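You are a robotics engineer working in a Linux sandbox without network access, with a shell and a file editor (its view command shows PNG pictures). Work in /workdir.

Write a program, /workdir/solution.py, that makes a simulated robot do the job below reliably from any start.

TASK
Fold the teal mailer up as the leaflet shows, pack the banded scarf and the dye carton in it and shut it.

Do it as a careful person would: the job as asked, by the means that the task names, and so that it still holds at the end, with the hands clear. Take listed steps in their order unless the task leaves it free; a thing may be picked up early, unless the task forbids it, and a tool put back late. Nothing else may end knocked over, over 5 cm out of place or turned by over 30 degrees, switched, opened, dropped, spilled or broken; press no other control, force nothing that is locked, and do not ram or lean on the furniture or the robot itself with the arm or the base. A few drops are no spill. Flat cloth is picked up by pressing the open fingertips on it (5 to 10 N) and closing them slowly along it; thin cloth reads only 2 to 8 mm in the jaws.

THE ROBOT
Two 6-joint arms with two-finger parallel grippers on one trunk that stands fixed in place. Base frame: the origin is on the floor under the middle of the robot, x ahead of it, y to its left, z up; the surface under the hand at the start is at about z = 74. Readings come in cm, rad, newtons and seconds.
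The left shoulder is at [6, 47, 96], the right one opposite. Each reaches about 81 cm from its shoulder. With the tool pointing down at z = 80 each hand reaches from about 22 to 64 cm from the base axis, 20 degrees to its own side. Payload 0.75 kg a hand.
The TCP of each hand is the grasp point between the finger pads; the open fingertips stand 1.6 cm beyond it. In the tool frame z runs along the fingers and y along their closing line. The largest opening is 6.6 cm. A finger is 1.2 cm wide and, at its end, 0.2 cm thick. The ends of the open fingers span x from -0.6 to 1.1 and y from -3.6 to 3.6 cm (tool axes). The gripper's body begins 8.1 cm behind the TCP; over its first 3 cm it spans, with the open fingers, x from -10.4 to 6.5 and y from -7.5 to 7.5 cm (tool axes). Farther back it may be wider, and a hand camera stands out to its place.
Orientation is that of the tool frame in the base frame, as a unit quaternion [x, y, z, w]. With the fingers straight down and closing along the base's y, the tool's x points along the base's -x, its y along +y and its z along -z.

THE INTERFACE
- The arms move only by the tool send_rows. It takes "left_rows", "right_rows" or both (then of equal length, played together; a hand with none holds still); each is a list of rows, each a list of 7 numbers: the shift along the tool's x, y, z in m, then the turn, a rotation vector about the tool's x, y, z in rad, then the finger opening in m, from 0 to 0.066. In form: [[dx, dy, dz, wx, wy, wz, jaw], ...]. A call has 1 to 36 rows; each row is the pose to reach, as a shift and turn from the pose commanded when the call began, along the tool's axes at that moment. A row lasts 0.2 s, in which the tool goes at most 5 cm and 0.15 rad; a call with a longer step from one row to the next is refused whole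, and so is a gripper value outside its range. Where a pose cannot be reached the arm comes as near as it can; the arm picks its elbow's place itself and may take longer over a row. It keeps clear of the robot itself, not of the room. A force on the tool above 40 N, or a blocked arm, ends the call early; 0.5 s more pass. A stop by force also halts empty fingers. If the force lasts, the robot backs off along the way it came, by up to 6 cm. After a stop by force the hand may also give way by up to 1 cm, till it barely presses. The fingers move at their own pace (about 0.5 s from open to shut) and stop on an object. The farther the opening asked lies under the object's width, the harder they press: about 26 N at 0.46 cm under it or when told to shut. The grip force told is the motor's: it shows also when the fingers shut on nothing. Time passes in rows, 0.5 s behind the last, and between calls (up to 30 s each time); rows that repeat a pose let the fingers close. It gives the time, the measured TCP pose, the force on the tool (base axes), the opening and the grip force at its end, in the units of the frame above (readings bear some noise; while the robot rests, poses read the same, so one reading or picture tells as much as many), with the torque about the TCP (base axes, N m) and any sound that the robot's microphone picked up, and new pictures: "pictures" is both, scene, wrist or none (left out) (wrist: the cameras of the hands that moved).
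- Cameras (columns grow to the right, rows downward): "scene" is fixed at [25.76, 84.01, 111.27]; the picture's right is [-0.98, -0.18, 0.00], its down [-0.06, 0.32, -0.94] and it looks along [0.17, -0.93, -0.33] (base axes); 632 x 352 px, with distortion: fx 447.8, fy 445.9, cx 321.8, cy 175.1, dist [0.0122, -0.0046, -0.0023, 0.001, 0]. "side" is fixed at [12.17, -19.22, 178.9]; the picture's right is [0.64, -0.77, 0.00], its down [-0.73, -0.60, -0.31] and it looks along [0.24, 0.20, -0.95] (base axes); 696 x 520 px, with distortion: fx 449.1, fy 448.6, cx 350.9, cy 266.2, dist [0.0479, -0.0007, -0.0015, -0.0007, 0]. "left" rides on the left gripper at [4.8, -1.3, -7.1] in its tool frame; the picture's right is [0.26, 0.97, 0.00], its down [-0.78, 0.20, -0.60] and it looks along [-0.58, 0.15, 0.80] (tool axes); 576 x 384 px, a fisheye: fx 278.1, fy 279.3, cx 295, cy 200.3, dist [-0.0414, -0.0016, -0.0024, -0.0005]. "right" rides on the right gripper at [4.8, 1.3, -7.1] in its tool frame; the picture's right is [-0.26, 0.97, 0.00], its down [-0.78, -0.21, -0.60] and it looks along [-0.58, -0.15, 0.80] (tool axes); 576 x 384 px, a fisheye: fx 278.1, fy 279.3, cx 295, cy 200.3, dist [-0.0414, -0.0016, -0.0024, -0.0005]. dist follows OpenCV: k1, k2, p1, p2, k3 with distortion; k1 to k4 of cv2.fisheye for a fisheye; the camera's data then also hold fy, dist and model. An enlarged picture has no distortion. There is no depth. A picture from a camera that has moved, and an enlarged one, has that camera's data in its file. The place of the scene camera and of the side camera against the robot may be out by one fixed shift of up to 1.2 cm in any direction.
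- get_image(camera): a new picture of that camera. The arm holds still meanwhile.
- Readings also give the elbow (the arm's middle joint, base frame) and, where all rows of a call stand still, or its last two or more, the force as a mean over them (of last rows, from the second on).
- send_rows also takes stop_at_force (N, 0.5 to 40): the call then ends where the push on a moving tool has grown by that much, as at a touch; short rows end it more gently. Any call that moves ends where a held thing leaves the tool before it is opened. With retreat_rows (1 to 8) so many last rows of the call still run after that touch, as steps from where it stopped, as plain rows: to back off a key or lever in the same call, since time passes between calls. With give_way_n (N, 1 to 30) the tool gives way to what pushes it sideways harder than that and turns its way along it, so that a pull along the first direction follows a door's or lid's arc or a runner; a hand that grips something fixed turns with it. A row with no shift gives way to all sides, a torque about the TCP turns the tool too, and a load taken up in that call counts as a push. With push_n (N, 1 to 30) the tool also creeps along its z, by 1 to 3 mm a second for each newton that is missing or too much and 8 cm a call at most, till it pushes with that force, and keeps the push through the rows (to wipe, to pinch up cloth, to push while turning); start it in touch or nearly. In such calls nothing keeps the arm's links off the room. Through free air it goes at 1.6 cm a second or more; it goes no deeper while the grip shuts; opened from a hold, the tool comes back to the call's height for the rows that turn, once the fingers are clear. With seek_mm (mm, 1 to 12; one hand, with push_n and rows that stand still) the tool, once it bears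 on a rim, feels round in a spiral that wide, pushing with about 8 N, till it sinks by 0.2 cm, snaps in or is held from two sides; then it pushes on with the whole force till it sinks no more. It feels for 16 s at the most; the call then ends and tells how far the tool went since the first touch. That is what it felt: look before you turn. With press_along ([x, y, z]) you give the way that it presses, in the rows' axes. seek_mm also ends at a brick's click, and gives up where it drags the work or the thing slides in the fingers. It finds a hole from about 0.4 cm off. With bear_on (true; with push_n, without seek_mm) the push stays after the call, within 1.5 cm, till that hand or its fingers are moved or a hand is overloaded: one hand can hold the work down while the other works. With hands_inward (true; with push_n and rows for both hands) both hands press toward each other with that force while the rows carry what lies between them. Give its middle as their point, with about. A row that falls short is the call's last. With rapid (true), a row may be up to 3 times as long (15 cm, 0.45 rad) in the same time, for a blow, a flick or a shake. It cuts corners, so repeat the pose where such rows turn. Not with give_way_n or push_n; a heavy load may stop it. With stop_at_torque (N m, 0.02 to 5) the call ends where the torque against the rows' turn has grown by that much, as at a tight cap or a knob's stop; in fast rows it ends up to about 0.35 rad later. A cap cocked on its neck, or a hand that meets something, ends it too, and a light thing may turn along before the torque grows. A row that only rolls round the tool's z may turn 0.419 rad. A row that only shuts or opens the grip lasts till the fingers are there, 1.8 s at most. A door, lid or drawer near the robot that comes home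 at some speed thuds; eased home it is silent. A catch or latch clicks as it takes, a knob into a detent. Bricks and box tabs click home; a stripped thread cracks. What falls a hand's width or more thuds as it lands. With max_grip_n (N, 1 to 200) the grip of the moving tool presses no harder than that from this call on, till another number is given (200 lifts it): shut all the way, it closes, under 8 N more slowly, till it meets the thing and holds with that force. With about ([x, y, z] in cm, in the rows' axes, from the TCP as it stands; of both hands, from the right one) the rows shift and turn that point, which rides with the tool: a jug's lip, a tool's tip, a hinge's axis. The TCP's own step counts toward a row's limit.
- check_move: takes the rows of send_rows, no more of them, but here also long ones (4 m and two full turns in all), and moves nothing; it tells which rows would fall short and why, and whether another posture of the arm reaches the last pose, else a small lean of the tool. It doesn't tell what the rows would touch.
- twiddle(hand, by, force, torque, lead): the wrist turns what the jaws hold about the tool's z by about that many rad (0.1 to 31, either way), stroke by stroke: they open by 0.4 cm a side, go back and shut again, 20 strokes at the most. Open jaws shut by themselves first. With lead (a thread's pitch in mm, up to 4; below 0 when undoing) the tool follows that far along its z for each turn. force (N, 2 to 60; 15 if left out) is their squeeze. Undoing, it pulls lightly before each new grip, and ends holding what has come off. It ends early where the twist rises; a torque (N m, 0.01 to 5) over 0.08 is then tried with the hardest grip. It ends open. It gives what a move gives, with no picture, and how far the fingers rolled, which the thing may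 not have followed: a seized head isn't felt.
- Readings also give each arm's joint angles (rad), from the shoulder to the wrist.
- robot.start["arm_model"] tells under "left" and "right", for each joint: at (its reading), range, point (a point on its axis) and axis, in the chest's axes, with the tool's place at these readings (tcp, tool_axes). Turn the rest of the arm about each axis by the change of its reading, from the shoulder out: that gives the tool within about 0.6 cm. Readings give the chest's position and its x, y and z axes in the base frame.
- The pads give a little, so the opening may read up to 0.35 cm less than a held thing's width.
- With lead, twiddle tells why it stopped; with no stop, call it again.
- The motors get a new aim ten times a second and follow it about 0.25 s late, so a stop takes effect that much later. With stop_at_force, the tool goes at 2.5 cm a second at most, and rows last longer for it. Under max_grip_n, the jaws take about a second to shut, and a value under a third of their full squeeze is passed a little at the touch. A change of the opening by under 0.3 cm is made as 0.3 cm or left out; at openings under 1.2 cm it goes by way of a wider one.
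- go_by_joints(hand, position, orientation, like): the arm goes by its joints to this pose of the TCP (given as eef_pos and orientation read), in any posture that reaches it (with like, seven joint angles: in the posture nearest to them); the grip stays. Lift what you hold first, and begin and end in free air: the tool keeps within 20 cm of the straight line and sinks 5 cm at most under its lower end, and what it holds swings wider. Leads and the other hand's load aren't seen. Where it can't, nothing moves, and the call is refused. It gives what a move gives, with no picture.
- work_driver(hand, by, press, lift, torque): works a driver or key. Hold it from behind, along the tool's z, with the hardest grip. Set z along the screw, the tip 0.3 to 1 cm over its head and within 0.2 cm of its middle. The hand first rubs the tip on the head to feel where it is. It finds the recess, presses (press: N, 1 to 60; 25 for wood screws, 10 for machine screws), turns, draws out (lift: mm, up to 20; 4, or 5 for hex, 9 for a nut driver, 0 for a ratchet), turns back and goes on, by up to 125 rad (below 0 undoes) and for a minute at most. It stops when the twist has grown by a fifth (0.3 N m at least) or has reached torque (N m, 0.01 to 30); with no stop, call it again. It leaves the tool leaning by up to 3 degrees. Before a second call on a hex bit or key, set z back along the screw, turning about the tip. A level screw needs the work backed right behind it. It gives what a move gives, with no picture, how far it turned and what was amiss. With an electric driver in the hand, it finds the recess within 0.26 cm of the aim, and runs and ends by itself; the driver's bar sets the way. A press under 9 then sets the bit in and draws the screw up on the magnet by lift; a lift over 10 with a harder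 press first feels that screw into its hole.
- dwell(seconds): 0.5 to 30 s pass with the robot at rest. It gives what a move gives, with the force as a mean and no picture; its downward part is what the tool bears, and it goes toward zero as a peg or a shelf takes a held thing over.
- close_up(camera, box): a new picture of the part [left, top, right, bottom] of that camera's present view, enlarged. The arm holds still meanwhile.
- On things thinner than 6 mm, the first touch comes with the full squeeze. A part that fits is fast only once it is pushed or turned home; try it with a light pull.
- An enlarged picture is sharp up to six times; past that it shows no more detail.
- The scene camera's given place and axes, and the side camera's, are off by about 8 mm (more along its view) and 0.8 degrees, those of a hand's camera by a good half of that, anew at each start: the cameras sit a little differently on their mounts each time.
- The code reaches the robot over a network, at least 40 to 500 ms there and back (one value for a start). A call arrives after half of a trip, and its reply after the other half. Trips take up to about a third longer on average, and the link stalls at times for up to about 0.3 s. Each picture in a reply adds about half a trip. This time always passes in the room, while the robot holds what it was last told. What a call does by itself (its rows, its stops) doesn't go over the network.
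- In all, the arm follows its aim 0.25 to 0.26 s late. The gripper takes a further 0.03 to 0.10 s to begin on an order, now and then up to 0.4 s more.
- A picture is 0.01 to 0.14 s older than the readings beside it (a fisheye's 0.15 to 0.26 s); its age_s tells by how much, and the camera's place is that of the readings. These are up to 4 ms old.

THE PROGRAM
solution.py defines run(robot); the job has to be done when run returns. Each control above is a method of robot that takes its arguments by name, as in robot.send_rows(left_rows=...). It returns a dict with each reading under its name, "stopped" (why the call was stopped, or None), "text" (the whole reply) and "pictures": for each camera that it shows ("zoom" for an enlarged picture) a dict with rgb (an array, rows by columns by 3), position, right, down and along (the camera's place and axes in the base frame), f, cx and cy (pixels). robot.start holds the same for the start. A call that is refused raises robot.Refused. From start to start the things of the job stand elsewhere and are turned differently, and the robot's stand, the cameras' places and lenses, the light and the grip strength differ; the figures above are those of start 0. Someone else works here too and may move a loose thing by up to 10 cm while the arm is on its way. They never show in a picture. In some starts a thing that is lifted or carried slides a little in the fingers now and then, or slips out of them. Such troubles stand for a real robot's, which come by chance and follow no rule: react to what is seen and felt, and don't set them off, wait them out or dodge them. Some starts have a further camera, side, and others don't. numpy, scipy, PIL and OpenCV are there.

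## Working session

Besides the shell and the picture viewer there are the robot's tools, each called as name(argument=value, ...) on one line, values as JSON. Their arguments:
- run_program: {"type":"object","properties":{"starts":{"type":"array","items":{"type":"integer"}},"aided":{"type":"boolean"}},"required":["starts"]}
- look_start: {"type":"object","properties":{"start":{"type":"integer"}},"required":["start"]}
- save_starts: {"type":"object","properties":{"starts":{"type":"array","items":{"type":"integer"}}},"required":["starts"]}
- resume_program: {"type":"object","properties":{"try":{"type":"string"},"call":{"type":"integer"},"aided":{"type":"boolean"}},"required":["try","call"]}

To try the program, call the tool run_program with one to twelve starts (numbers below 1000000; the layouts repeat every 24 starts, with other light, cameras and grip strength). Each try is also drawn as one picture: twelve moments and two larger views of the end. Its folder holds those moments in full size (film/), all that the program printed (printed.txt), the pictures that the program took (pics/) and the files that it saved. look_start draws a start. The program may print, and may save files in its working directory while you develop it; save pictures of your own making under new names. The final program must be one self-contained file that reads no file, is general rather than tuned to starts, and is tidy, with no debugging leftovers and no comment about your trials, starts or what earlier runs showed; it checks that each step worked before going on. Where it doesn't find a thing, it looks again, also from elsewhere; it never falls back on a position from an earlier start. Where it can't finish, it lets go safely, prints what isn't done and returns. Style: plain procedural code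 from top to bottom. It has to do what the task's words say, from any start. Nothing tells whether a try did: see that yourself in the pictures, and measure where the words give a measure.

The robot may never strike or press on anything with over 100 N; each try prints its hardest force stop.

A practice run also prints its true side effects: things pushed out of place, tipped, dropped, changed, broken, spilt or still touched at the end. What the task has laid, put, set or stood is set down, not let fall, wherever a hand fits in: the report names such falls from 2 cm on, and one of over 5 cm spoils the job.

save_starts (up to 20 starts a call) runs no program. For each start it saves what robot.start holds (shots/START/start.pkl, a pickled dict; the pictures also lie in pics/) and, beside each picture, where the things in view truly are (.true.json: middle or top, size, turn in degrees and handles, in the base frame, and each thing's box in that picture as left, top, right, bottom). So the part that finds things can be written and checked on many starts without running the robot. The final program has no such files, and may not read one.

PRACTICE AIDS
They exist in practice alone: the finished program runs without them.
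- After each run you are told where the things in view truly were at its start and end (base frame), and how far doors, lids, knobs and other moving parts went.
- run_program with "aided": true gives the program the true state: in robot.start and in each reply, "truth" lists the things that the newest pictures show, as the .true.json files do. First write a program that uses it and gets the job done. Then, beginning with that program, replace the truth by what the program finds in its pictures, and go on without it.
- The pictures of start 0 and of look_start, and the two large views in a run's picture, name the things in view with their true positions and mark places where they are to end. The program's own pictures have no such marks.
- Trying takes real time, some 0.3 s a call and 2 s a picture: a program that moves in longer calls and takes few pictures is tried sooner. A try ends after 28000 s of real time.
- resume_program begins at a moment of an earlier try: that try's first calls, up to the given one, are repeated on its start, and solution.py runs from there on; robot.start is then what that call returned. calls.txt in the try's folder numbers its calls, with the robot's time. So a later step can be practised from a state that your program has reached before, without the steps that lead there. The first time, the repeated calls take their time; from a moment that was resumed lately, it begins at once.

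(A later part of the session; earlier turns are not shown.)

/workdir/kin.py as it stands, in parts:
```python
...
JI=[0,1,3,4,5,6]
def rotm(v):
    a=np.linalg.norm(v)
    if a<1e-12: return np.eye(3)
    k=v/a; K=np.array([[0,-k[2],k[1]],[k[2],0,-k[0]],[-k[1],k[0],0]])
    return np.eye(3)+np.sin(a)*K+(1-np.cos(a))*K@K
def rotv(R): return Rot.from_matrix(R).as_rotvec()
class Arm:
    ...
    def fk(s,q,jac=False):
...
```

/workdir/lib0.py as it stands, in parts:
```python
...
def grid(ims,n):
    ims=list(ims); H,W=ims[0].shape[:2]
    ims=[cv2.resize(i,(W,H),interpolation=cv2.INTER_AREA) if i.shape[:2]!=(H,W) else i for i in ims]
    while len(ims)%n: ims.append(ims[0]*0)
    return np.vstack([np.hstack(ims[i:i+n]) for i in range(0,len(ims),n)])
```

View /workdir/pics/t.png

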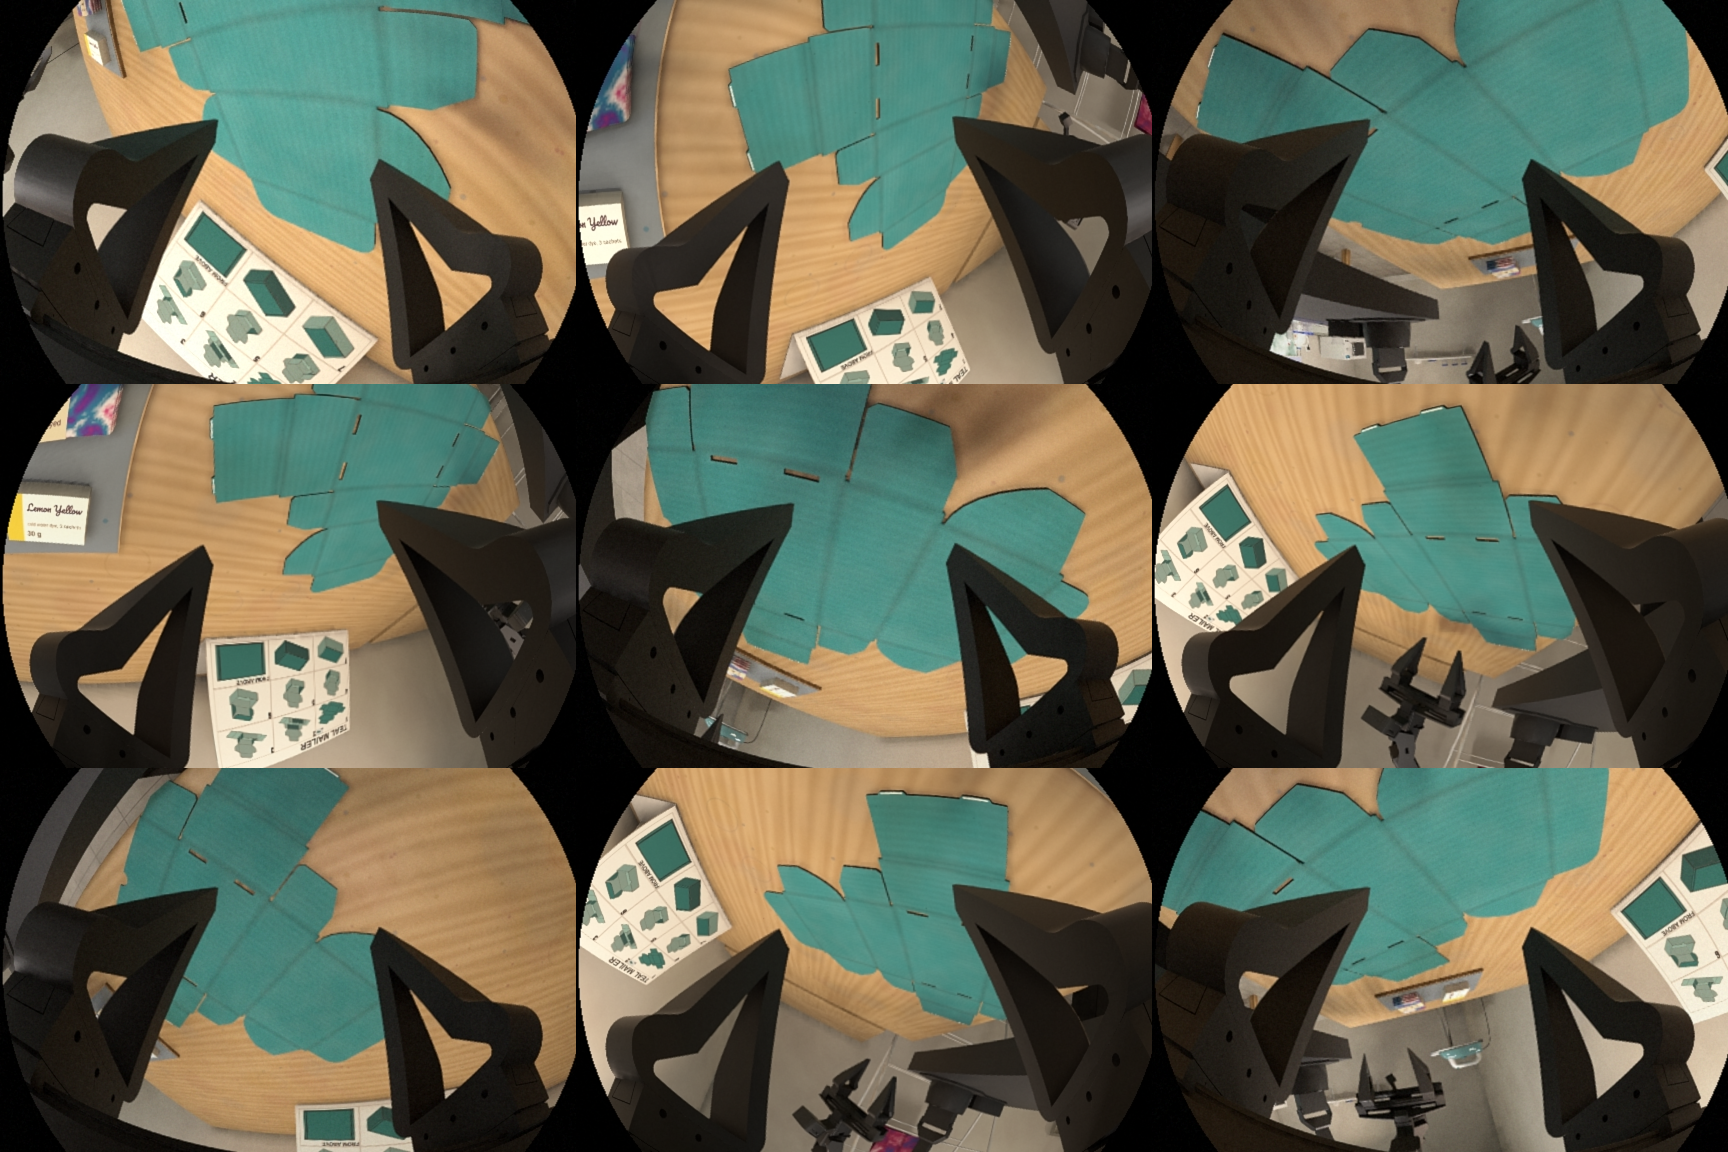

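```bash
cd /workdir; cat > outl.py <<'E'
# refine the blank outline from the overhead close-ups
from lib0 import *
im=cv2.imread('pics/rect0.png').astype('f4')
t=(im[...,1]-im[...,2])
src=np.array([(499,737),(1044,735),(1046,1081),(500,1082)],'f4')
m=(t>22).astype('u1')
cs,_=cv2.findContours(m,cv2.RETR_CCOMP,cv2.CHAIN_APPROX_NONE)
c=max(cs,key=cv2.contourArea)
ap=cv2.approxPolyDP(c,1.3,True)[:,0].astype(float)
cx,cy=772.0,908.6; s=30.25; a=np.arctan2(2.2,1000)
P=np.c_[(ap[:,0]-cx)/s,-(ap[:,1]-cy)/s]@np.array([[np.cos(a),-np.sin(a)],[np.sin(a),np.cos(a)]])
print([tuple(np.round(p,2).tolist()) for p in P if p[0]>-1.5])
print([tuple(np.round(p,2).tolist()) for p in P if p[0]<-1.5])
for c in cs:
    if 500<cv2.contourArea(c)<3000:
        x,y,w,h=cv2.boundingRect(c); print((x+.5-cx)/s,(x+w-1.5-cx)/s,-(y+.5-cy)/s,-(y+h-1.5-cy)/s)
E
python3 outl.py
```

```text
[(-1.12, -11.85), (-1.02, -11.42), (-0.88, -11.22), (-0.52, -10.89), (-0.12, -10.79), (0.27, -10.82), (0.64, -10.99), (0.97, -11.35), (1.1, -11.85), (8.93, -11.87), (9.13, -11.64), (11.71, -11.48), (14.16, -10.09), (14.17, -6.39), (13.94, -6.13), (13.67, -5.96), (9.08, -5.98), (8.98, -5.88), (9.05, -5.69), (9.44, -5.62), (9.81, -5.75), (15.39, -5.77), (15.62, -5.7), (15.62, -5.4), (15.69, -5.34), (22.3, -5.02), (22.31, -4.1), (22.6, -3.83), (22.6, -3.63), (22.54, -3.8), (22.44, -3.7), (22.44, -2.18), (22.54, -2.11), (22.61, -2.28), (22.61, -2.08), (22.31, -1.81), (22.32, 1.86), (22.62, 2.09), (22.58, 2.25), (22.52, 2.09), (22.45, 2.15), (22.45, 3.74), (22.55, 3.8), (22.59, 3.61), (22.62, 3.67), (22.59, 3.84), (22.32, 4.07), (22.29, 5.03), (17.3, 5.3), (15.91, 5.31), (15.65, 5.37), (15.62, 5.74), (9.83, 5.75), (9.43, 5.62), (9.07, 5.69), (9.0, 5.75), (9.04, 5.98), (13.77, 5.97), (14.16, 6.4), (14.17, 10.04), (14.07, 10.17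), (11.66, 11.5), (9.05, 11.67), (8.89, 11.97), (8.26, 11.97), (8.19, 12.03), (8.26, 12.23), (9.02, 12.33), (10.01, 12.76), (10.84, 13.35), (11.73, 14.24), (12.73, 15.53), (13.52, 16.82), (13.53, 20.19), (13.47, 20.29), (8.35, 22.08), (8.21, 22.18), (8.22, 22.75), (8.08, 22.88), (7.69, 22.91), (7.69, 26.28), (7.53, 27.11), (7.07, 27.81), (6.31, 28.3), (5.62, 28.44)]
[(-6.35, 28.27), (-7.11, 27.74), (-7.58, 26.98), (-7.71, 26.28), (-7.72, 22.91), (-7.78, 22.85), (-8.15, 22.85), (-8.28, 22.68), (-8.25, 22.19), (-8.48, 22.02), (-13.51, 20.21), (-13.54, 20.02), (-13.52, 16.74), (-12.56, 15.25), (-11.8, 14.29), (-10.68, 13.2), (-9.76, 12.6), (-9.03, 12.3), (-8.34, 12.24), (-8.24, 12.14), (-8.24, 12.04), (-8.34, 11.94), (-8.93, 11.94), (-9.03, 11.84), (-9.03, 11.71), (-9.13, 11.64), (-11.64, 11.48), (-14.16, 10.07), (-14.17, 6.4), (-13.74, 5.97), (-9.11, 5.99), (-9.01, 5.89), (-9.01, 5.76), (-9.34, 5.59), (-9.9, 5.76), (-15.62, 5.74), (-15.62, 5.41), (-15.72, 5.31), (-16.68, 5.31), (-22.24, 5.03), (-22.27, 4.07), (-22.57, 3.81), (-22.57, 3.64), (-22.5, 3.8), (-22.4, 3.77), (-22.38, 2.18), (-22.51, 2.09), (-22.57, 2.15), (-22.57, 2.35), (-22.57, 2.09), (-22.28, 1.82), (-22.29, -1.85), (-22.58, -2.08), (-22.55, -3.86), (-22.29, -4.03), (-22.29, -4.99), (-22.19, -5.06), (-15.81, -5.3), (-15.65, -5.37), (-15.65, -5.66), (-15.58, -5.73), (-9.8, -5.74), (-9.43, -5.61), (-9.1, -5.68), (-9.04, -5.75), (-9.04, -5.91), (-9.1, -5.98), (-13.77, -5.97), (-14.16, -6.4), (-14.17, -10.06), (-11.69, -11.49), (-9.15, -11.63), (-9.05, -11.7), (-9.02, -11.83), (-8.82, -11.86), (-5.62, 28.43)]
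-8.909090909090908 -8.413223140495868 -1.781818181818181 -4.16198347107438
8.380165289256198 8.87603305785124 -1.7487603305785115 -4.12892561983471
-8.909090909090908 -8.413223140495868 4.135537190082645 1.7223140495867777
8.380165289256198 8.87603305785124 4.168595041322315 1.7884297520661165
```

```bash
cd /workdir; cat > model.py <<'E'
import numpy as np, cv2
from kin import rotm, rotv
from scipy.ndimage import map_coordinates
TABLE=74.0
HALF=0.15
def mirrored(half):
    return half+[(-x,y) for x,y in half[::-1]]
def make_panels():
    ear=[(9.0,5.97),(13.76,5.97),(14.17,6.4),(14.17,10.09),(11.68,11.49),(9.0,11.66)]
    P={'base':(None,None,None,mirrored([(9.33,-5.65),(9.33,5.65)])),
       'front':('base',(0,-5.65),(-1,0),mirrored([(0.0,-10.8),(0.55,-10.94),(0.95,-11.33),(1.1,-11.86),(9.0,-11.86),(9.0,-5.65)])[:-1]),
       'back':('base',(0,5.65),(1,0),mirrored([(9.0,5.65),(9.0,11.96),(8.22,11.96)])),
       'lid':('back',(0,11.96),(1,0),mirrored([(8.22,11.96),(8.22,22.86),(7.7,22.86)])),
       'tuck':('lid',(0,22.86),(1,0),mirrored([(7.7,22.86),(7.7,26.28),(7.55,27.05),(7.09,27.78),(6.33,28.29),(5.62,28.44)]))}
    for n,s in (('R',1),('L',-1)):
        for name,parent,x,poly in (
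            ('outer','base',9.33,[(9.33,-5.62),(9.82,-5.75),(15.63,-5.75),(15.63,-5.33),(15.63,5.33),(15.63,5.75),(9.82,5.75),(9.33,5.62)]),
            ('top','outer'+n,15.63,[(15.63,-5.33),(16.3,-5.32),(16.3,5.32),(15.63,5.33)]),
            ('inner','top'+n,16.3,[(16.3,-5.32),(22.3,-5.03),(22.3,5.03),(16.3,5.32)]),
            ('fear','front',9.0,[(x,-y) for x,y in ear[::-1]]),
            ('bear','back',9.0,ear),
            ('wing','lid',8.22,[(8.22,12.23),(9.02,12.32),(9.9,12.68),(10.76,13.27),(11.76,14.26),(12.65,15.39),(13.52,16.78),(13.52,20.25),(8.22,22.13)])):
            P[name+n]=(parent,(s*x,0),(0,-s),[(s*a,b) for a,b in poly][::s])
    return P
PANELS=make_panels()
def project(cam,P):
    d=(np.asarray(P)-cam['position'])@cam['R']
    x,y,z=d[...,0],d[...,1],d[...,2]
    k=cam.get('dist',np.zeros(5))
    if cam.get('model')=='fisheye':
        r=np.hypot(x,y)+1e-9; t=np.arctan2(r,z); t2=np.minimum(t,1.6)**2
        s=t*(1+t2*(k[0]+t2*(k[1]+t2*(k[2]+t2*k[3]))))/r; u,v=x*s,y*s
    else:
        z=np.maximum(z,1e-3); x,y=x/z,y/z; r2=np.minimum(x*x+y*y,2); s=1+r2*(k[0]+r2*(k[1]+r2*k[4]))
        u=x*s+2*k[2]*x*y+k[3]*(r2+2*x*x); v=y*s+k[2]*(r2+2*y*y)+2*k[3]*x*y
    return np.stack([cam['cx']+cam['f']*u,cam['cy']+cam.get('fy',cam['f'])*v],-1)
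def rays(cam,uv):
    uv=np.asarray(uv,float); x=(uv[...,0]-cam['cx'])/cam['f']; y=(uv[...,1]-cam['cy'])/cam.get('fy',cam['f'])
    k=cam.get('dist',np.zeros(5))
    if cam.get('model')=='fisheye':
        r=np.hypot(x,y)+1e-9; t=r.copy()
        for _ in range(8):
            t2=np.minimum(t,1.5)**2; t=r/(1+t2*(k[0]+t2*(k[1]+t2*(k[2]+t2*k[3]))))
        d=np.stack([x/r*np.sin(t),y/r*np.sin(t),np.cos(t)],-1)
    else:
        u,v=x,y
        for _ in range(5):
            r2=x*x+y*y; s=1+r2*(k[0]+r2*(k[1]+r2*k[4]))
            x,y=(u-2*k[2]*x*y-k[3]*(r2+2*x*x))/s,(v-k[2]*(r2+2*y*y)-2*k[3]*x*y)/s
        d=np.stack([x,y,np.ones_like(x)],-1); d/=np.linalg.norm(d,axis=-1,keepdims=True)
    return d@cam['R'].T
def camera(pic):
    c=dict(pic); M=np.array([pic['right'],pic['down'],pic['along']],float).T
    u,_,vt=np.linalg.svd(M); c['R']=u@vt; c['position']=np.array(pic['position'],float)
    return c
def flat_outline(step=0.25):
    polys=[np.array(p[3],float) for p in PANELS.values()]
    pts=[];tan=[]
    slots=[np.array([(x-.25,y-1.2),(x-.25,y+1.2),(x+.25,y+1.2),(x+.25,y-1.2)]) for x in(-8.65,8.65) for y in(-2.96,2.96)]
    for i,p in enumerate(polys+slots):
        for a,b in zip(p,np.roll(p,-1,0)):
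            L=np.linalg.norm(b-a)
            if L<0.6: continue
            t=(b-a)/L; n=np.array([t[1],-t[0]])
            for s in np.arange(0.2,L-0.19,step):
                q=a+t*s
                if abs(q[0])>22.2 and 1.6<abs(q[1])<4.3: continue
                if i<len(polys) and any(cv2.pointPolygonTest(o.astype('f4'),tuple(map(float,q+n*0.08)),False)>=0 for o in polys): continue
                pts.append(q);tan.append(t)
    return np.array(pts),np.array(tan)
OUT,TAN=flat_outline()
def to_world(pose,xy,z):
    c,s=np.cos(pose[2]),np.sin(pose[2])
    return np.c_[pose[0]+c*xy[:,0]-s*xy[:,1],pose[1]+s*xy[:,0]+c*xy[:,1],np.full(len(xy),z)]
def tealness(rgb):
    f=cv2.GaussianBlur(rgb.astype('f4'),(0,0),0.7)
    return np.clip(f[...,1]-f[...,0],0,None)
def fit_cam_flat(cam,pose,ranges=(30,20,12,8,5,3,3,3)):
    cam=dict(cam); T=tealness(cam['rgb']); H,W=T.shape
    lum=cv2.GaussianBlur(cam['rgb'].astype('f4').max(2),(0,0),1)
    P=to_world(pose,OUT,74.3); P2=to_world(pose,OUT+0.05*TAN,74.3); Pn=to_world(pose,OUT+0.05*TAN[:,::-1]*[1,-1],74.3)
    for rg in ranges:
        u=project(cam,P); t=project(cam,P2)-u; n=t[:,::-1]*[1,-1]; n/=np.linalg.norm(n,axis=1)[:,None]+1e-9
        n*=np.sign(np.sum(n*(project(cam,Pn)-u),1))[:,None]
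        ss=np.arange(-rg-3,rg+3.1,0.5); g=u[:,None]+ss[None,:,None]*n[:,None]
        pr=map_coordinates(T,[g[...,1],g[...,0]],order=1,mode='nearest')
        gr=pr[:,:-4]-pr[:,4:]; sc=gr[:,4:-4]*(pr[:,8+2:][:,:gr.shape[1]-8]<0.45*pr[:,:-12])/(1+(ss[6:-6]/rg)**2)
        k=sc.argmax(1)+4; i=np.arange(len(k)); a,b,c=gr[i,k-1],gr[i,k],gr[i,k+1]
        off=ss[k+2]+np.clip(0.25*(a-c)/np.minimum(a-2*b+c,-1e-3),-.5,.5)
        m=u+off[:,None]*n
        far=m+n*7; ok=(sc.max(1)>12)&(np.minimum(u,m).min(1)>3)&(np.maximum(u,m)[:,0]<W-4)&(np.maximum(u,m)[:,1]<H-4)&(map_coordinates(lum,[far[:,1],far[:,0]],order=1,mode='nearest')>65)
        for it in range(4):
            r=np.sum((project(cam,P)-m)*n,1); J=[]
            for d in np.eye(6):
                c2=dict(cam,position=cam['position']+d[:3]*1e-3,R=rotm(d[3:]*1e-3)@cam['R']); J.append((np.sum((project(c2,P)-m)*n,1)-r)/1e-3)
            J=np.array(J).T; w=ok/(1+(r/(rg/5))**2)
            d=-np.linalg.solve(J.T@(J*w[:,None])+np.diag([5,5,5,500,500,500]),J.T@(w*r))
            cam['position']=cam['position']+d[:3]; cam['R']=rotm(d[3:])@cam['R']
    return cam,int((ok&(abs(r)<1)).sum()),int(ok.sum()),float(np.median(abs(r[ok])))
E
cat > an2.py <<'E'
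from lib0 import *
from kin import *
from model import *
start,log=pickle.load(open('runs/005_start20/log.pkl','rb'))
pose=pickle.load(open('poses.pkl','rb'))[20]
ims=[];res=[]
for h in ('left','right'):
  prev=None
  for r in [start]+[l[1] for l in log]:
    if h in r['pictures']:
        c0=camera(r['pictures'][h]); c=dict(c0); best=None
        for tr in range(5):
            c=dict(c0)
            if tr: c['R']=rotm(np.random.randn(3)*0.04)@c['R']
            o=fit_cam_flat(c,pose)
            if best is None or o[1]>best[1]: best=o
        c=best[0]
        Rt=Rot.from_quat(r[h+'_orientation']).as_matrix(); p=np.array(r[h+'_eef_pos'])
        dR=c['R']@c0['R'].T; tcp=c['position']+dR@(p-c0['position'])
        print(h,best[1:3],round(best[3],2),'tcp err',tcp-p,'rot world',np.degrees(rotv(dR)),'rot tool',Rt.T@np.degrees(rotv(dR)))
        res.append((h,np.array(r[h+'_joint angles'])[JI],p,Rt,c0['position'],c0['R'],c['position'],c['R'],best[1],prev))
        im=c['rgb'][:,:,::-1].copy()
        for u in project(c,to_world(pose,OUT,74.3)): cv2.circle(im,tuple(np.round(u).astype(int).tolist()),0,(0,0,255),-1)
        ims.append(im)
    prev=np.array(r[h+'_joint angles'])[JI]
pickle.dump(res,open('cal20.pkl','wb'))
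cv2.imwrite('pics/t.png',grid(ims[0:3]+ims[15:18],3))
E
time python3 an2.py
```

```text
left (539, 601) 0.3 tcp err [ 0.15 -0.32  1.23] rot world [ 2.4  -3.57  1.21] rot tool [-2.39 -3.55 -1.27]
left (343, 363) 0.14 tcp err [-1.31 -0.33  0.93] rot world [ 1.93 -1.26 -5.21] rot tool [0.26 1.79 5.4 ]
left (339, 340) 0.1 tcp err [-0.62  0.3   0.45] rot world [ 2.74 -0.31 -1.73] rot tool [1.85 2.17 1.59]
left (437, 451) 0.17 tcp err [-0.25  0.18  0.71] rot world [ 2.31 -1.49 -3.86] rot tool [-1.17  1.94  4.16]
left (465, 495) 0.2 tcp err [0.44 0.02 0.1 ] rot world [ 2.77 -2.15 -3.05] rot tool [-3.18  1.02  3.24]
left (351, 358) 0.14 tcp err [-1.56 -0.14  0.6 ] rot world [ 2.62  0.45 -2.7 ] rot tool [2.58 1.24 2.49]
left (368, 371) 0.17 tcp err [-0.64  0.36  0.23] rot world [ 2.25  0.61 -2.48] rot tool [ 3.12 -0.33  1.32]
left (447, 475) 0.23 tcp err [-0.39  0.13  0.67] rot world [ 2.17 -2.18 -3.38] rot tool [-1.43 -0.69  4.29]
left (432, 459) 0.21 tcp err [-0.97  0.34  0.24] rot world [ 2.36 -0.64 -3.16] rot tool [-0.23  2.54  3.08]
left (417, 435) 0.23 tcp err [-0.34  0.03  0.93] rot world [ 2.   -1.62 -0.97] rot tool [-2.26  1.02  1.19]
left (344, 356) 0.2 tcp err [-1.04  0.07  0.1 ] rot world [ 3.45 -0.26 -4.6 ] rot tool [-2.19  3.51  4.01]
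left (424, 430) 0.15 tcp err [-0.75  0.59  0.11] rot world [ 3.14  1.16 -2.1 ] rot tool [3.5  1.8  0.32]
left (492, 514) 0.22 tcp err [-0.02  0.28  0.58] rot world [ 2.23 -1.17 -3.18] rot tool [-0.7   2.07  3.42]
left (478, 481) 0.1 tcp err [0.03 0.27 0.91] rot world [ 2.89 -1.27 -0.99] rot tool [0.33 3.12 1.06]
left (476, 479) 0.11 tcp err [-0.72 -0.04  0.79] rot world [ 2.99 -0.26 -3.53] rot tool [2.29 1.86 3.58]
right (205, 216) 0.29 tcp err [-0.01 -0.07  0.66] rot world [ 2.15  2.3  -0.48] rot tool [-2.16  2.3   0.46]
right (461, 484) 0.24 tcp err [ 0.57 -0.25  1.64] rot world [ 2.36  0.28 -0.37] rot tool [-2.01 -1.33  0.05]
right (446, 459) 0.2 tcp err [ 0.23 -0.23  0.74] rot world [ 2.15  1.98 -0.9 ] rot tool [-2.24 -0.52  2.02]
right (477, 495) 0.2 tcp err [ 0.08 -0.46  0.49] rot world [ 2.07  3.04 -2.7 ] rot tool [-0.82 -1.43  4.25]
right (471, 507) 0.2 tcp err [-0.7  -0.49  0.6 ] rot world [ 1.81  1.7  -1.44] rot tool [ 0.27 -1.26  2.57]
right (448, 460) 0.19 tcp err [ 0.78 -0.45  0.89] rot world [ 2.15  0.73 -0.45] rot tool [-0.2  -2.1   0.95]
right (525, 553) 0.21 tcp err [-0.4  -0.56  0.68] rot world [ 2.71  3.21 -2.25] rot tool [ 0.71 -2.87  3.74]
right (400, 408) 0.18 tcp err [ 0.56 -0.22  0.8 ] rot world [1.9  0.72 0.47] rot tool [-2.09 -0.04  0.01]
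right (283, 287) 0.16 tcp err [ 0.4  -0.5   0.59] rot world [ 1.98  1.3  -1.07] rot tool [-0.65 -1.1   2.27]
right (456, 465) 0.21 tcp err [ 0.51 -0.08  0.29] rot world [ 2.75  1.14 -1.66] rot tool [-0.57 -2.85  1.8 ]
right (493, 502) 0.19 tcp err [ 0.23 -0.16  0.91] rot world [ 2.15  2.14 -1.11] rot tool [-0.3  -2.1   2.43]
right (406, 432) 0.15 tcp err [ 0.42 -0.45  0.72] rot world [ 1.73  0.88 -0.02] rot tool [-1.83 -0.06  0.67]
right (450, 465) 0.15 tcp err [ 0.55 -0.09  0.97] rot world [ 2.06  1.46 -1.28] rot tool [-2.07 -0.48  1.87]
right (421, 447) 0.15 tcp err [ 0.33 -0.6   0.87] rot world [ 1.85  1.38 -0.78] rot tool [-1.92 -0.34  1.47]
right (349, 358) 0.11 tcp err [ 0.18 -0.31  1.59] rot world [ 2.23  1.8  -0.5 ] rot tool [-1.98 -0.48  2.08]
real	0m10.436s
user	0m8.821s
sys	0m0.448s
```

View /workdir/pics/t.png

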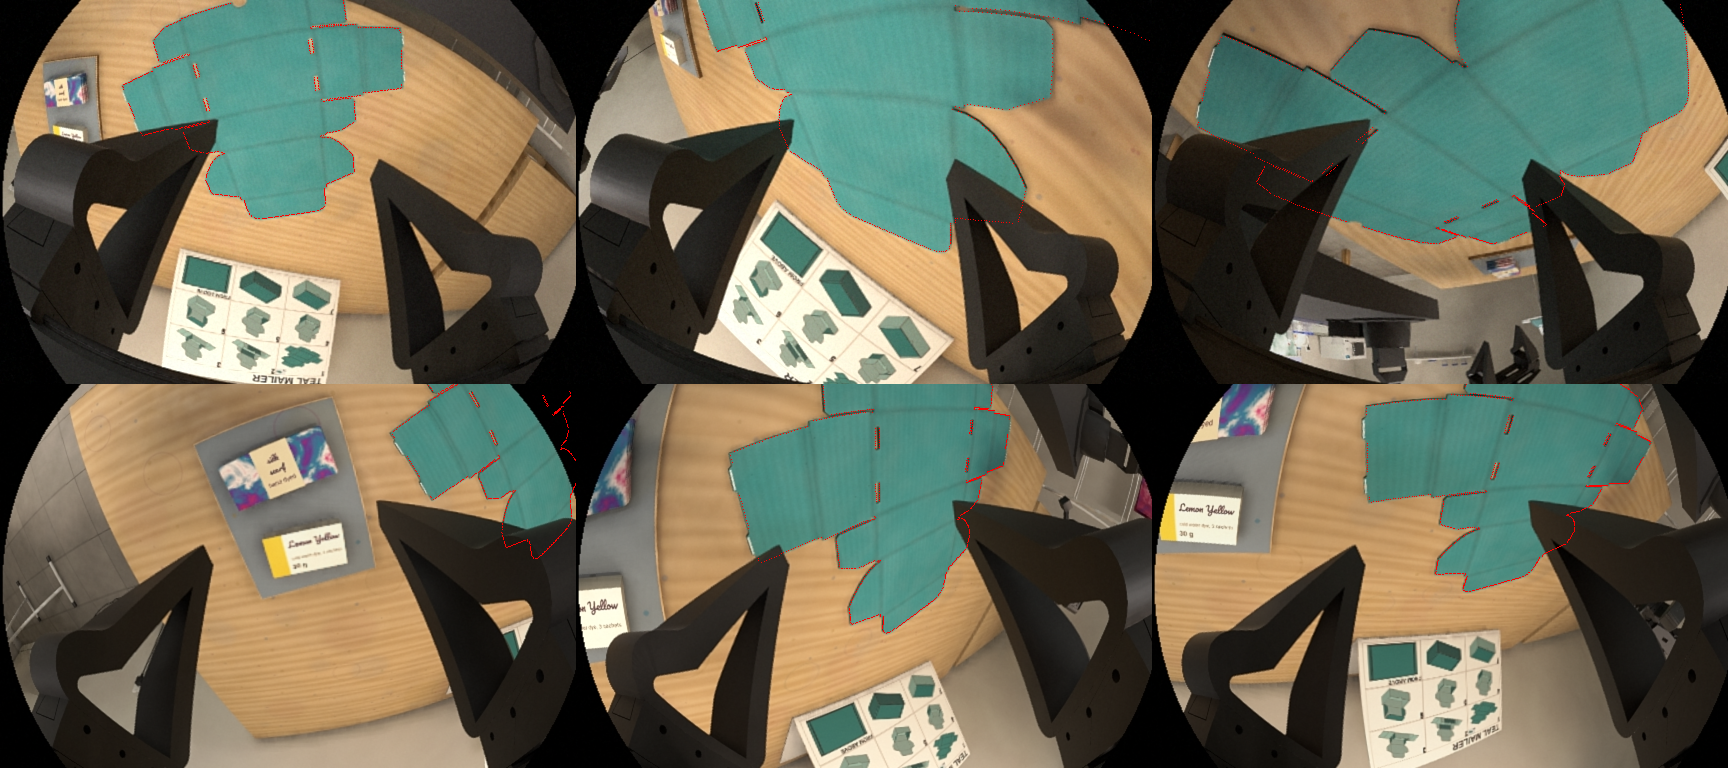

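```bash
cd /workdir; cat > an3.py <<'E'
from lib0 import *
from kin import *
from scipy.optimize import least_squares
start,log=pickle.load(open('runs/005_start20/log.pkl','rb'))
res=pickle.load(open('cal20.pkl','rb'))
for h in ('left','right'):
    A=Arm(start,h); D=[r for r in res if r[0]==h]
    def grav(q):
        p,R,J,P=A.fk(q,True); ax=J[3:].T
        ms=[(1,(P[1]+P[2])/2,0.8),(2,(P[2]+P[3])/2,0.4),(3,(P[3]+P[4])/2,0.4),(4,(P[4]+P[5])/2,0.15),(5,p-R[:,2]*12-R[:,0]*1.0,0.6)]
        return np.array([sum(m*9.81*np.dot(ax[j],np.cross(c-P[j],[0,0,-1]))/100 for k,c,m in ms if k>=j) for j in range(6)])
    G=[grav(d[1]) for d in D]
    for name,use in (('off+cam',[0,1]),('off+cam+sag',[0,1,2]),('off+cam+back',[0,1,3]),('off+cam+gsign',[0,1,4]),('off cam base',[0,1,5]),('off cam sag back',[0,1,2,3]),('off cam scale',[0,1,6]),('all',[0,1,2,3,4,5])):
        def f(x,show=False):
            x=x.reshape(7,6)*np.isin(np.arange(7),use)[:,None]; out=[]
            for d,g in zip(D,G):
                _,q,p,Rt,cp,cR,tp,tR,n,prev=d
                s=np.zeros(6) if prev is None else np.sign(q-prev)
                p0,R0=A.fk(q); p1,R1=A.fk(q+x[0]+x[2]*g+x[3]*s+x[4]*np.tanh(g/0.05)+x[6]*(q-A.q0))
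                Rn=R1@R0.T@Rt; pn=p+p1-p0
                B=rotm(x[5,3:]); Rn=B@Rn; pn=B@(pn-A.pt[1])+A.pt[1]+x[5,:3]*20
                c=pn+Rn@(Rt.T@(cp-p)+x[1,:3]*20); Rc=Rn@rotm(x[1,3:])@Rt.T@cR
                out.append(np.r_[c-tp,rotv(Rc@tR.T)*15])
            return np.array(out) if show else np.r_[np.ravel(out),x.ravel()*1]
        o=least_squares(f,np.zeros(42),loss='soft_l1',f_scale=0.1); e=f(o.x,True); x=o.x.reshape(7,6)
        print(h,name,'rms',np.sqrt((e**2).mean(0)),'off',np.degrees(x[0]),'cam',x[1,:3]*20,np.degrees(x[1,3:]),[np.degrees(x[k]) for k in use[2:]])
E
time python3 an3.py
```

```text
left off+cam rms [0.21 0.14 0.24 0.13 0.08 0.29] off [ 1.68  0.58 -0.37 -4.37 -0.05  1.04] cam [-0.13 -0.01 -1.28] [ 0.2  -0.26 -0.75] []
left off+cam+sag rms [0.18 0.14 0.2  0.14 0.09 0.18] off [ 1.68  2.12 -2.52 -4.7  -0.33  0.93] cam [-0.08 -0.13 -1.39] [ 0.36  0.16 -0.74] [array([ -0.  ,  -0.24,   0.7 ,  -4.45,  -1.52, -30.78])]
left off+cam+back rms [0.16 0.09 0.21 0.13 0.1  0.26] off [ 1.72  0.85 -0.54 -4.27 -0.31  0.98] cam [-0.04 -0.01 -1.45] [ 0.17 -0.15 -0.66] [array([-0.21, -0.21, -0.23, -0.38, -0.19, -0.98])]
left off+cam+gsign rms [0.2  0.15 0.25 0.14 0.08 0.19] off [ 1.61  0.26 -0.23 -4.23  0.04  0.93] cam [-0.07 -0.04 -1.23] [ 0.12  0.16 -0.79] [array([ 0.  ,  0.26, -0.23, -0.21, -0.19, -2.41])]
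left off cam base rms [0.21 0.12 0.23 0.11 0.08 0.3 ] off [ 1.09  0.57  0.75 -4.12 -0.34  1.01] cam [-0.07 -0.03 -1.17] [ 0.25 -0.31 -0.6 ] [array([ 1.31, -0.68,  0.21, -0.34, -0.68, -0.65])]
left off cam sag back rms [0.12 0.07 0.19 0.14 0.07 0.18] off [ 1.72  1.9  -2.29 -4.55 -0.58  0.85] cam [ 0.   -0.1  -1.59] [ 0.32  0.24 -0.63] [array([  0.  ,  -0.16,   0.59,  -4.53,  -2.75, -27.98]), array([-0.24, -0.19, -0.23, -0.08, -0.31, -0.45])]
left off cam scale rms [0.17 0.16 0.2  0.14 0.06 0.22] off [ 1.37  0.35  0.35 -3.92 -0.7   0.01] cam [-0.02  0.01 -1.31] [ 0.1  -0.15  0.14] [array([-0.67, -1.91, -0.85, -0.57, -0.56, -0.94])]
left all rms [0.11 0.06 0.18 0.14 0.07 0.18] off [ 1.17  0.9  -1.9  -4.84 -0.7   0.78] cam [ 0.04 -0.11 -1.59] [ 0.33  0.21 -0.72] [array([-0.  , -0.23,  0.83, -6.87, -4.81, -0.35]), array([-0.29, -0.21, -0.25, -0.04, -0.36, -0.29]), array([-0.  ,  0.9 , -1.9 ,  0.16,  0.18, -2.07]), array([-1.03,  0.46,  0.91,  0.83,  1.26, -0.5 ])]
right off+cam rms [0.3  0.14 0.32 0.13 0.2  0.23] off [-1.51  0.3  -0.28  2.8   1.63 -1.11] cam [-0.26  0.07 -0.53] [-0.15 -0.29 -0.53] []
right off+cam+sag rms [0.29 0.13 0.3  0.13 0.19 0.17] off [-1.44  0.52 -0.67  2.69  1.65 -1.13] cam [-0.21  0.07 -0.59] [-0.14 -0.15 -0.47] [array([  0.  ,  -0.02,   0.11,  -1.47,  -3.39, -19.75])]
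right off+cam+back rms [0.23 0.07 0.19 0.09 0.17 0.18] off [-1.67  0.19 -0.24  2.93  1.87 -1.32] cam [-0.27  0.12 -0.46] [-0.05 -0.32 -0.52] [array([-0.23, -0.21, -0.32, -0.67, -0.3 , -1.07])]
right off+cam+gsign rms [0.3  0.13 0.31 0.12 0.18 0.16] off [-1.48  0.15 -0.16  2.8   1.69 -1.18] cam [-0.2   0.07 -0.54] [-0.09 -0.12 -0.42] [array([ 0.  ,  0.15, -0.16, -0.17, -0.31, -1.48])]
right off cam base rms [0.31 0.12 0.3  0.1  0.19 0.23] off [-0.18 -0.4   0.16  2.93  1.29 -0.76] cam [-0.26  0.09 -0.3 ] [-0.01 -0.29 -0.33] [array([ 1.25, -1.39,  0.41, -0.16,  0.32, -0.52])]
right off cam sag back rms [0.23 0.06 0.18 0.1  0.16 0.14] off [-1.67  0.83  0.64  2.99  1.99 -1.3 ] cam [-0.25  0.11 -0.44] [ 0.02 -0.26 -0.54] [array([ -0.  ,  -0.12,  -0.29,   0.02,  -1.8 , -15.44]), array([-0.22, -0.2 , -0.37, -0.61, -0.22, -0.94])]
right off cam scale rms [0.28 0.13 0.32 0.11 0.17 0.15] off [-1.26  0.39 -0.45  3.43  1.56 -1.43] cam [-0.18  0.01 -0.5 ] [-0.06 -0.42 -1.07] [array([-1.46, -0.36, -0.28, -1.45, -0.5 , -0.96])]
right all rms [0.24 0.06 0.18 0.08 0.16 0.14] off [-0.79 -0.34  0.52  3.12  1.84 -1.18] cam [-0.26  0.12 -0.27] [ 0.04 -0.33 -0.52] [array([-0.  , -0.12, -0.33,  0.1 , -3.61, -0.24]), array([-0.19, -0.2 , -0.37, -0.57, -0.25, -0.88]), array([-0.  , -0.34,  0.52,  0.13,  0.24, -1.23]), array([ 0.51, -0.41,  0.43, -0.65,  1.14, -0.65])]
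real	0m37.988s
user	0m55.620s
sys	0m0.112s
```

```bash
cd /workdir; cat > solution.py <<'E'
import numpy as np, cv2, time, pickle
from scipy.spatial.transform import Rotation as Rot
def run(robot):
    log=[]
    def rep(t,r):
        print(t,[(r[h+'_eef_pos'],r[h+'_orientation'],r[h+'_grip_width']) for h in ('left','right')],r['clock'],r['stopped']); log.append(r)
    rep('gl',robot.go_by_joints(hand='left',position=[38,42,84],orientation=[0,1,0,0]))
    rep('gr',robot.go_by_joints(hand='right',position=[36,5,84],orientation=(Rot.from_euler('x',20,degrees=True)*Rot.from_quat([0,1,0,0])).as_quat().tolist()))
    for j in (6.6,4.4,2.2,0.6,0):
        rows=[[0,0,0,0,0,0,j/100]]*5
        rep(j,robot.send_rows(left_rows=rows,right_rows=rows,pictures='wrist'))
    pickle.dump((robot.start,log),open('log.pkl','wb'))
    print(robot.check_move(left_rows=[[0.17,0,0.06,0,0,0,0]])['text'])
    print(robot.check_move(left_rows=[[0.17,0.3,0.06,0,0,0,0]])['text'])
    print(robot.check_move(left_rows=[[0.0,-0.3,0.0,0,0,0,0]])['text'])
    print(robot.check_move(left_rows=[[0.0,-0.36,0.0,0,0,0,0]])['text'])
    print(robot.check_move(left_rows=[[0.1,-0.25,0.08,0,0,0,0],[0.15,-0.25,0.08,0,0,0,0],[0.2,-0.25,0.08,0,0,0,0]])['text'])
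E
```

```text
(no output)
```

run_program(starts=[7])

```text
start 7: the program ran to its end; ended at 15 s after 12 calls; force stops 0; side effects: none; picture: runs/006_start7/film.png
truly, at the start (base frame, cm): teal mailer middle [35.8, 9.8, 74.1], turned -86.0 degrees; banded scarf middle [40.0, -25.9, 75.8], turned 88.0 degrees; teal mailer inside top [36.2, 9.9, 74.3], turned -86.0 degrees; dye carton middle [49.9, -26.9, 75.8], turned 79.0 degrees; teal mailer left outer wall middle [34.9, 22.3, 74.1], turned to -0.0 degrees (shut 90.0, open 0.0); teal mailer left back ear middle [43.6, 21.9, 74.1], turned to 0.0 degrees (shut 90.0, open 0.0); teal mailer back wall middle [44.6, 10.5, 74.1], turned to -0.0 degrees (shut 90.0, open 0.0); teal mailer left wall top middle [34.6, 25.8, 74.1], turned to 0.0 degrees (shut 90.0, open 0.0); teal mailer left front ear middle [26.3, 20.6, 74.1], turned to -0.0 degrees (shut 90.0, open 0.0); teal mailer front wall middle [27.1, 9.2, 74.1], turned to 0.0 degrees (shut 90.0, open 0.0); teal mailer left inner wall middle [34.4, 29.2, 74.1], turned to 0.0 degrees (shut 90.0, open 0.0); teal mailer left lid wing middle [52.5, 21.6, 74.1], turned to 0.0 degrees (shut 90.0, open 0.0); teal mailer lid middle [53.2, 11.1, 74.1], turned to -0.0 degrees (shut 90.0, open 0.0); goods board middle [45.0, -26.4, 74.4], turned 84.0 degrees; teal mailer right back ear middle [45.3, -1.0, 74.1], turned to 0.0 degrees (shut 90.0, open 0.0); teal mailer right outer wall middle [36.7, -2.6, 74.1], turned to -0.0 degrees (shut 90.0, open 0.0)
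truly, at the end (base frame, cm): teal mailer middle [35.8, 9.8, 74.1], turned -86.0 degrees; banded scarf middle [40.0, -25.9, 75.8], turned 88.0 degrees; teal mailer inside top [36.2, 9.9, 74.3], turned -86.0 degrees; dye carton middle [49.9, -26.9, 75.8], turned 79.0 degrees; teal mailer right outer wall middle [36.7, -2.6, 74.1], turned to -0.0 degrees (shut 90.0, open 0.0); teal mailer front wall middle [27.1, 9.2, 74.1], turned to 0.0 degrees (shut 90.0, open 0.0); teal mailer back wall middle [44.6, 10.5, 74.1], turned to -0.0 degrees (shut 90.0, open 0.0); teal mailer right front ear middle [28.0, -2.3, 74.1], turned to -0.0 degrees (shut 90.0, open 0.0); teal mailer right wall top middle [37.0, -6.1, 74.1], turned to 0.0 degrees (shut 90.0, open 0.0); teal mailer right back ear middle [45.3, -1.0, 74.1], turned to 0.0 degrees (shut 90.0, open 0.0); teal mailer left inner wall middle [34.4, 29.2, 74.1], turned to 0.0 degrees (shut 90.0, open 0.0); teal mailer right inner wall middle [37.3, -9.5, 74.1], turned to 0.0 degrees (shut 90.0, open 0.0); teal mailer left wall top middle [34.6, 25.8, 74.1], turned to 0.0 degrees (shut 90.0, open 0.0); teal mailer left outer wall middle [34.9, 22.3, 74.1], turned to -0.0 degrees (shut 90.0, open 0.0); teal mailer left front ear middle [26.3, 20.6, 74.1], turned to -0.0 degrees (shut 90.0, open 0.0); teal mailer lid middle [53.2, 11.1, 74.1], turned to -0.0 degrees (shut 90.0, open 0.0)
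truly, parts that move: teal mailer left outer wall turns from 90 (shut) to 0 (open) degrees: -0 at the start, -0 to -0 on the way, -0 at the end; teal mailer left back ear turns from 90 (shut) to 0 (open) degrees: 0 at the start, 0 to 0 on the way, 0 at the end; teal mailer back wall turns from 90 (shut) to 0 (open) degrees: -0 at the start, -0 to -0 on the way, -0 at the end; teal mailer left wall top turns from 90 (shut) to 0 (open) degrees: 0 at the start, 0 to 0 on the way, 0 at the end; teal mailer left front ear turns from 90 (shut) to 0 (open) degrees: -0 at the start, -0 to -0 on the way, -0 at the end; teal mailer front wall turns from 90 (shut) to 0 (open) degrees: 0 at the start, 0 to 0 on the way, 0 at the end; teal mailer left inner wall turns from 90 (shut) to 0 (open) degrees: 0 at the start, 0 to 0 on the way, 0 at the end; teal mailer left lid wing turns from 90 (shut) to 0 (open) degrees: 0 at the start, 0 to 0 on the way, 0 at the end
gl [([37.63, 41.96, 83.03], [-0.001, 1.0, 0.002, -0.017], 6.6), ([38.39, -24.3, 104.17], [-0.001, 1.0, -0.002, -0.005], 6.6)] 1.8 None
gr [([37.58, 42.01, 83.01], [-0.001, 1.0, 0.002, -0.017], 6.6), ([35.78, 4.31, 83.13], [0.0, 0.987, 0.162, -0.004], 6.6)] 3.4 None
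6.6 [([37.57, 42.01, 83.02], [-0.001, 1.0, 0.002, -0.017], 6.6), ([35.84, 4.44, 83.11], [0.0, 0.987, 0.162, -0.004], 6.6)] 5.1 None
4.4 [([37.58, 42.06, 83.03], [-0.001, 1.0, 0.003, -0.015], 4.4), ([35.76, 4.54, 83.15], [0.001, 0.986, 0.165, -0.006], 4.4)] 7.2 None
2.2 [([37.56, 42.05, 83.04], [-0.001, 1.0, 0.002, -0.016], 2.2), ([35.82, 4.56, 83.16], [0.001, 0.986, 0.164, -0.004], 2.2)] 9.3 None
0.6 [([37.56, 42.12, 83.04], [-0.001, 1.0, 0.003, -0.015], 0.59), ([35.8, 4.6, 83.16], [0.001, 0.986, 0.164, -0.005], 0.59)] 11.3 None
0 [([37.51, 42.09, 83.07], [-0.002, 1.0, 0.002, -0.016], 0.0), ([35.84, 4.59, 83.14], [0.0, 0.986, 0.164, -0.005], 0.0)] 13.4 None
left hand would fall short: row 1 (row 1: the arm would meet the robot's body; short by 1.5 cm and 0.0 rad; no clear posture reaches the last pose from here; it does with the tool turned by [0.0, 0.262, 0.0] rad about the base axes)
every row is in reach
every row is in reach
left hand would fall short: row 1 (row 1: the arm would meet the other arm; short by 1.8 cm and 0.0 rad; no clear posture reaches the last pose from here; it does with the tool turned by [-0.262, 0.0, 0.0] rad about the base axes)
left hand would fall short: row 2, 3 (row 2: the arm would meet the robot's body; short by 0.9 cm and 0.0 rad; no clear posture reaches the last pose from here)
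```

```bash
cd /workdir; python3 -c "
from lib0 import *
import glob
d=sorted(glob.glob('runs/*'))[-1]
fs=sorted(glob.glob(d+'/pics/*_left.png'))[1:4]+sorted(glob.glob(d+'/pics/*_right.png'))[1:4]
cv2.imwrite('pics/t.png',grid([(255*(cv2.imread(f)/255.)**0.55).astype('u1') for f in fs],3))"
```

```text
(no output)
```

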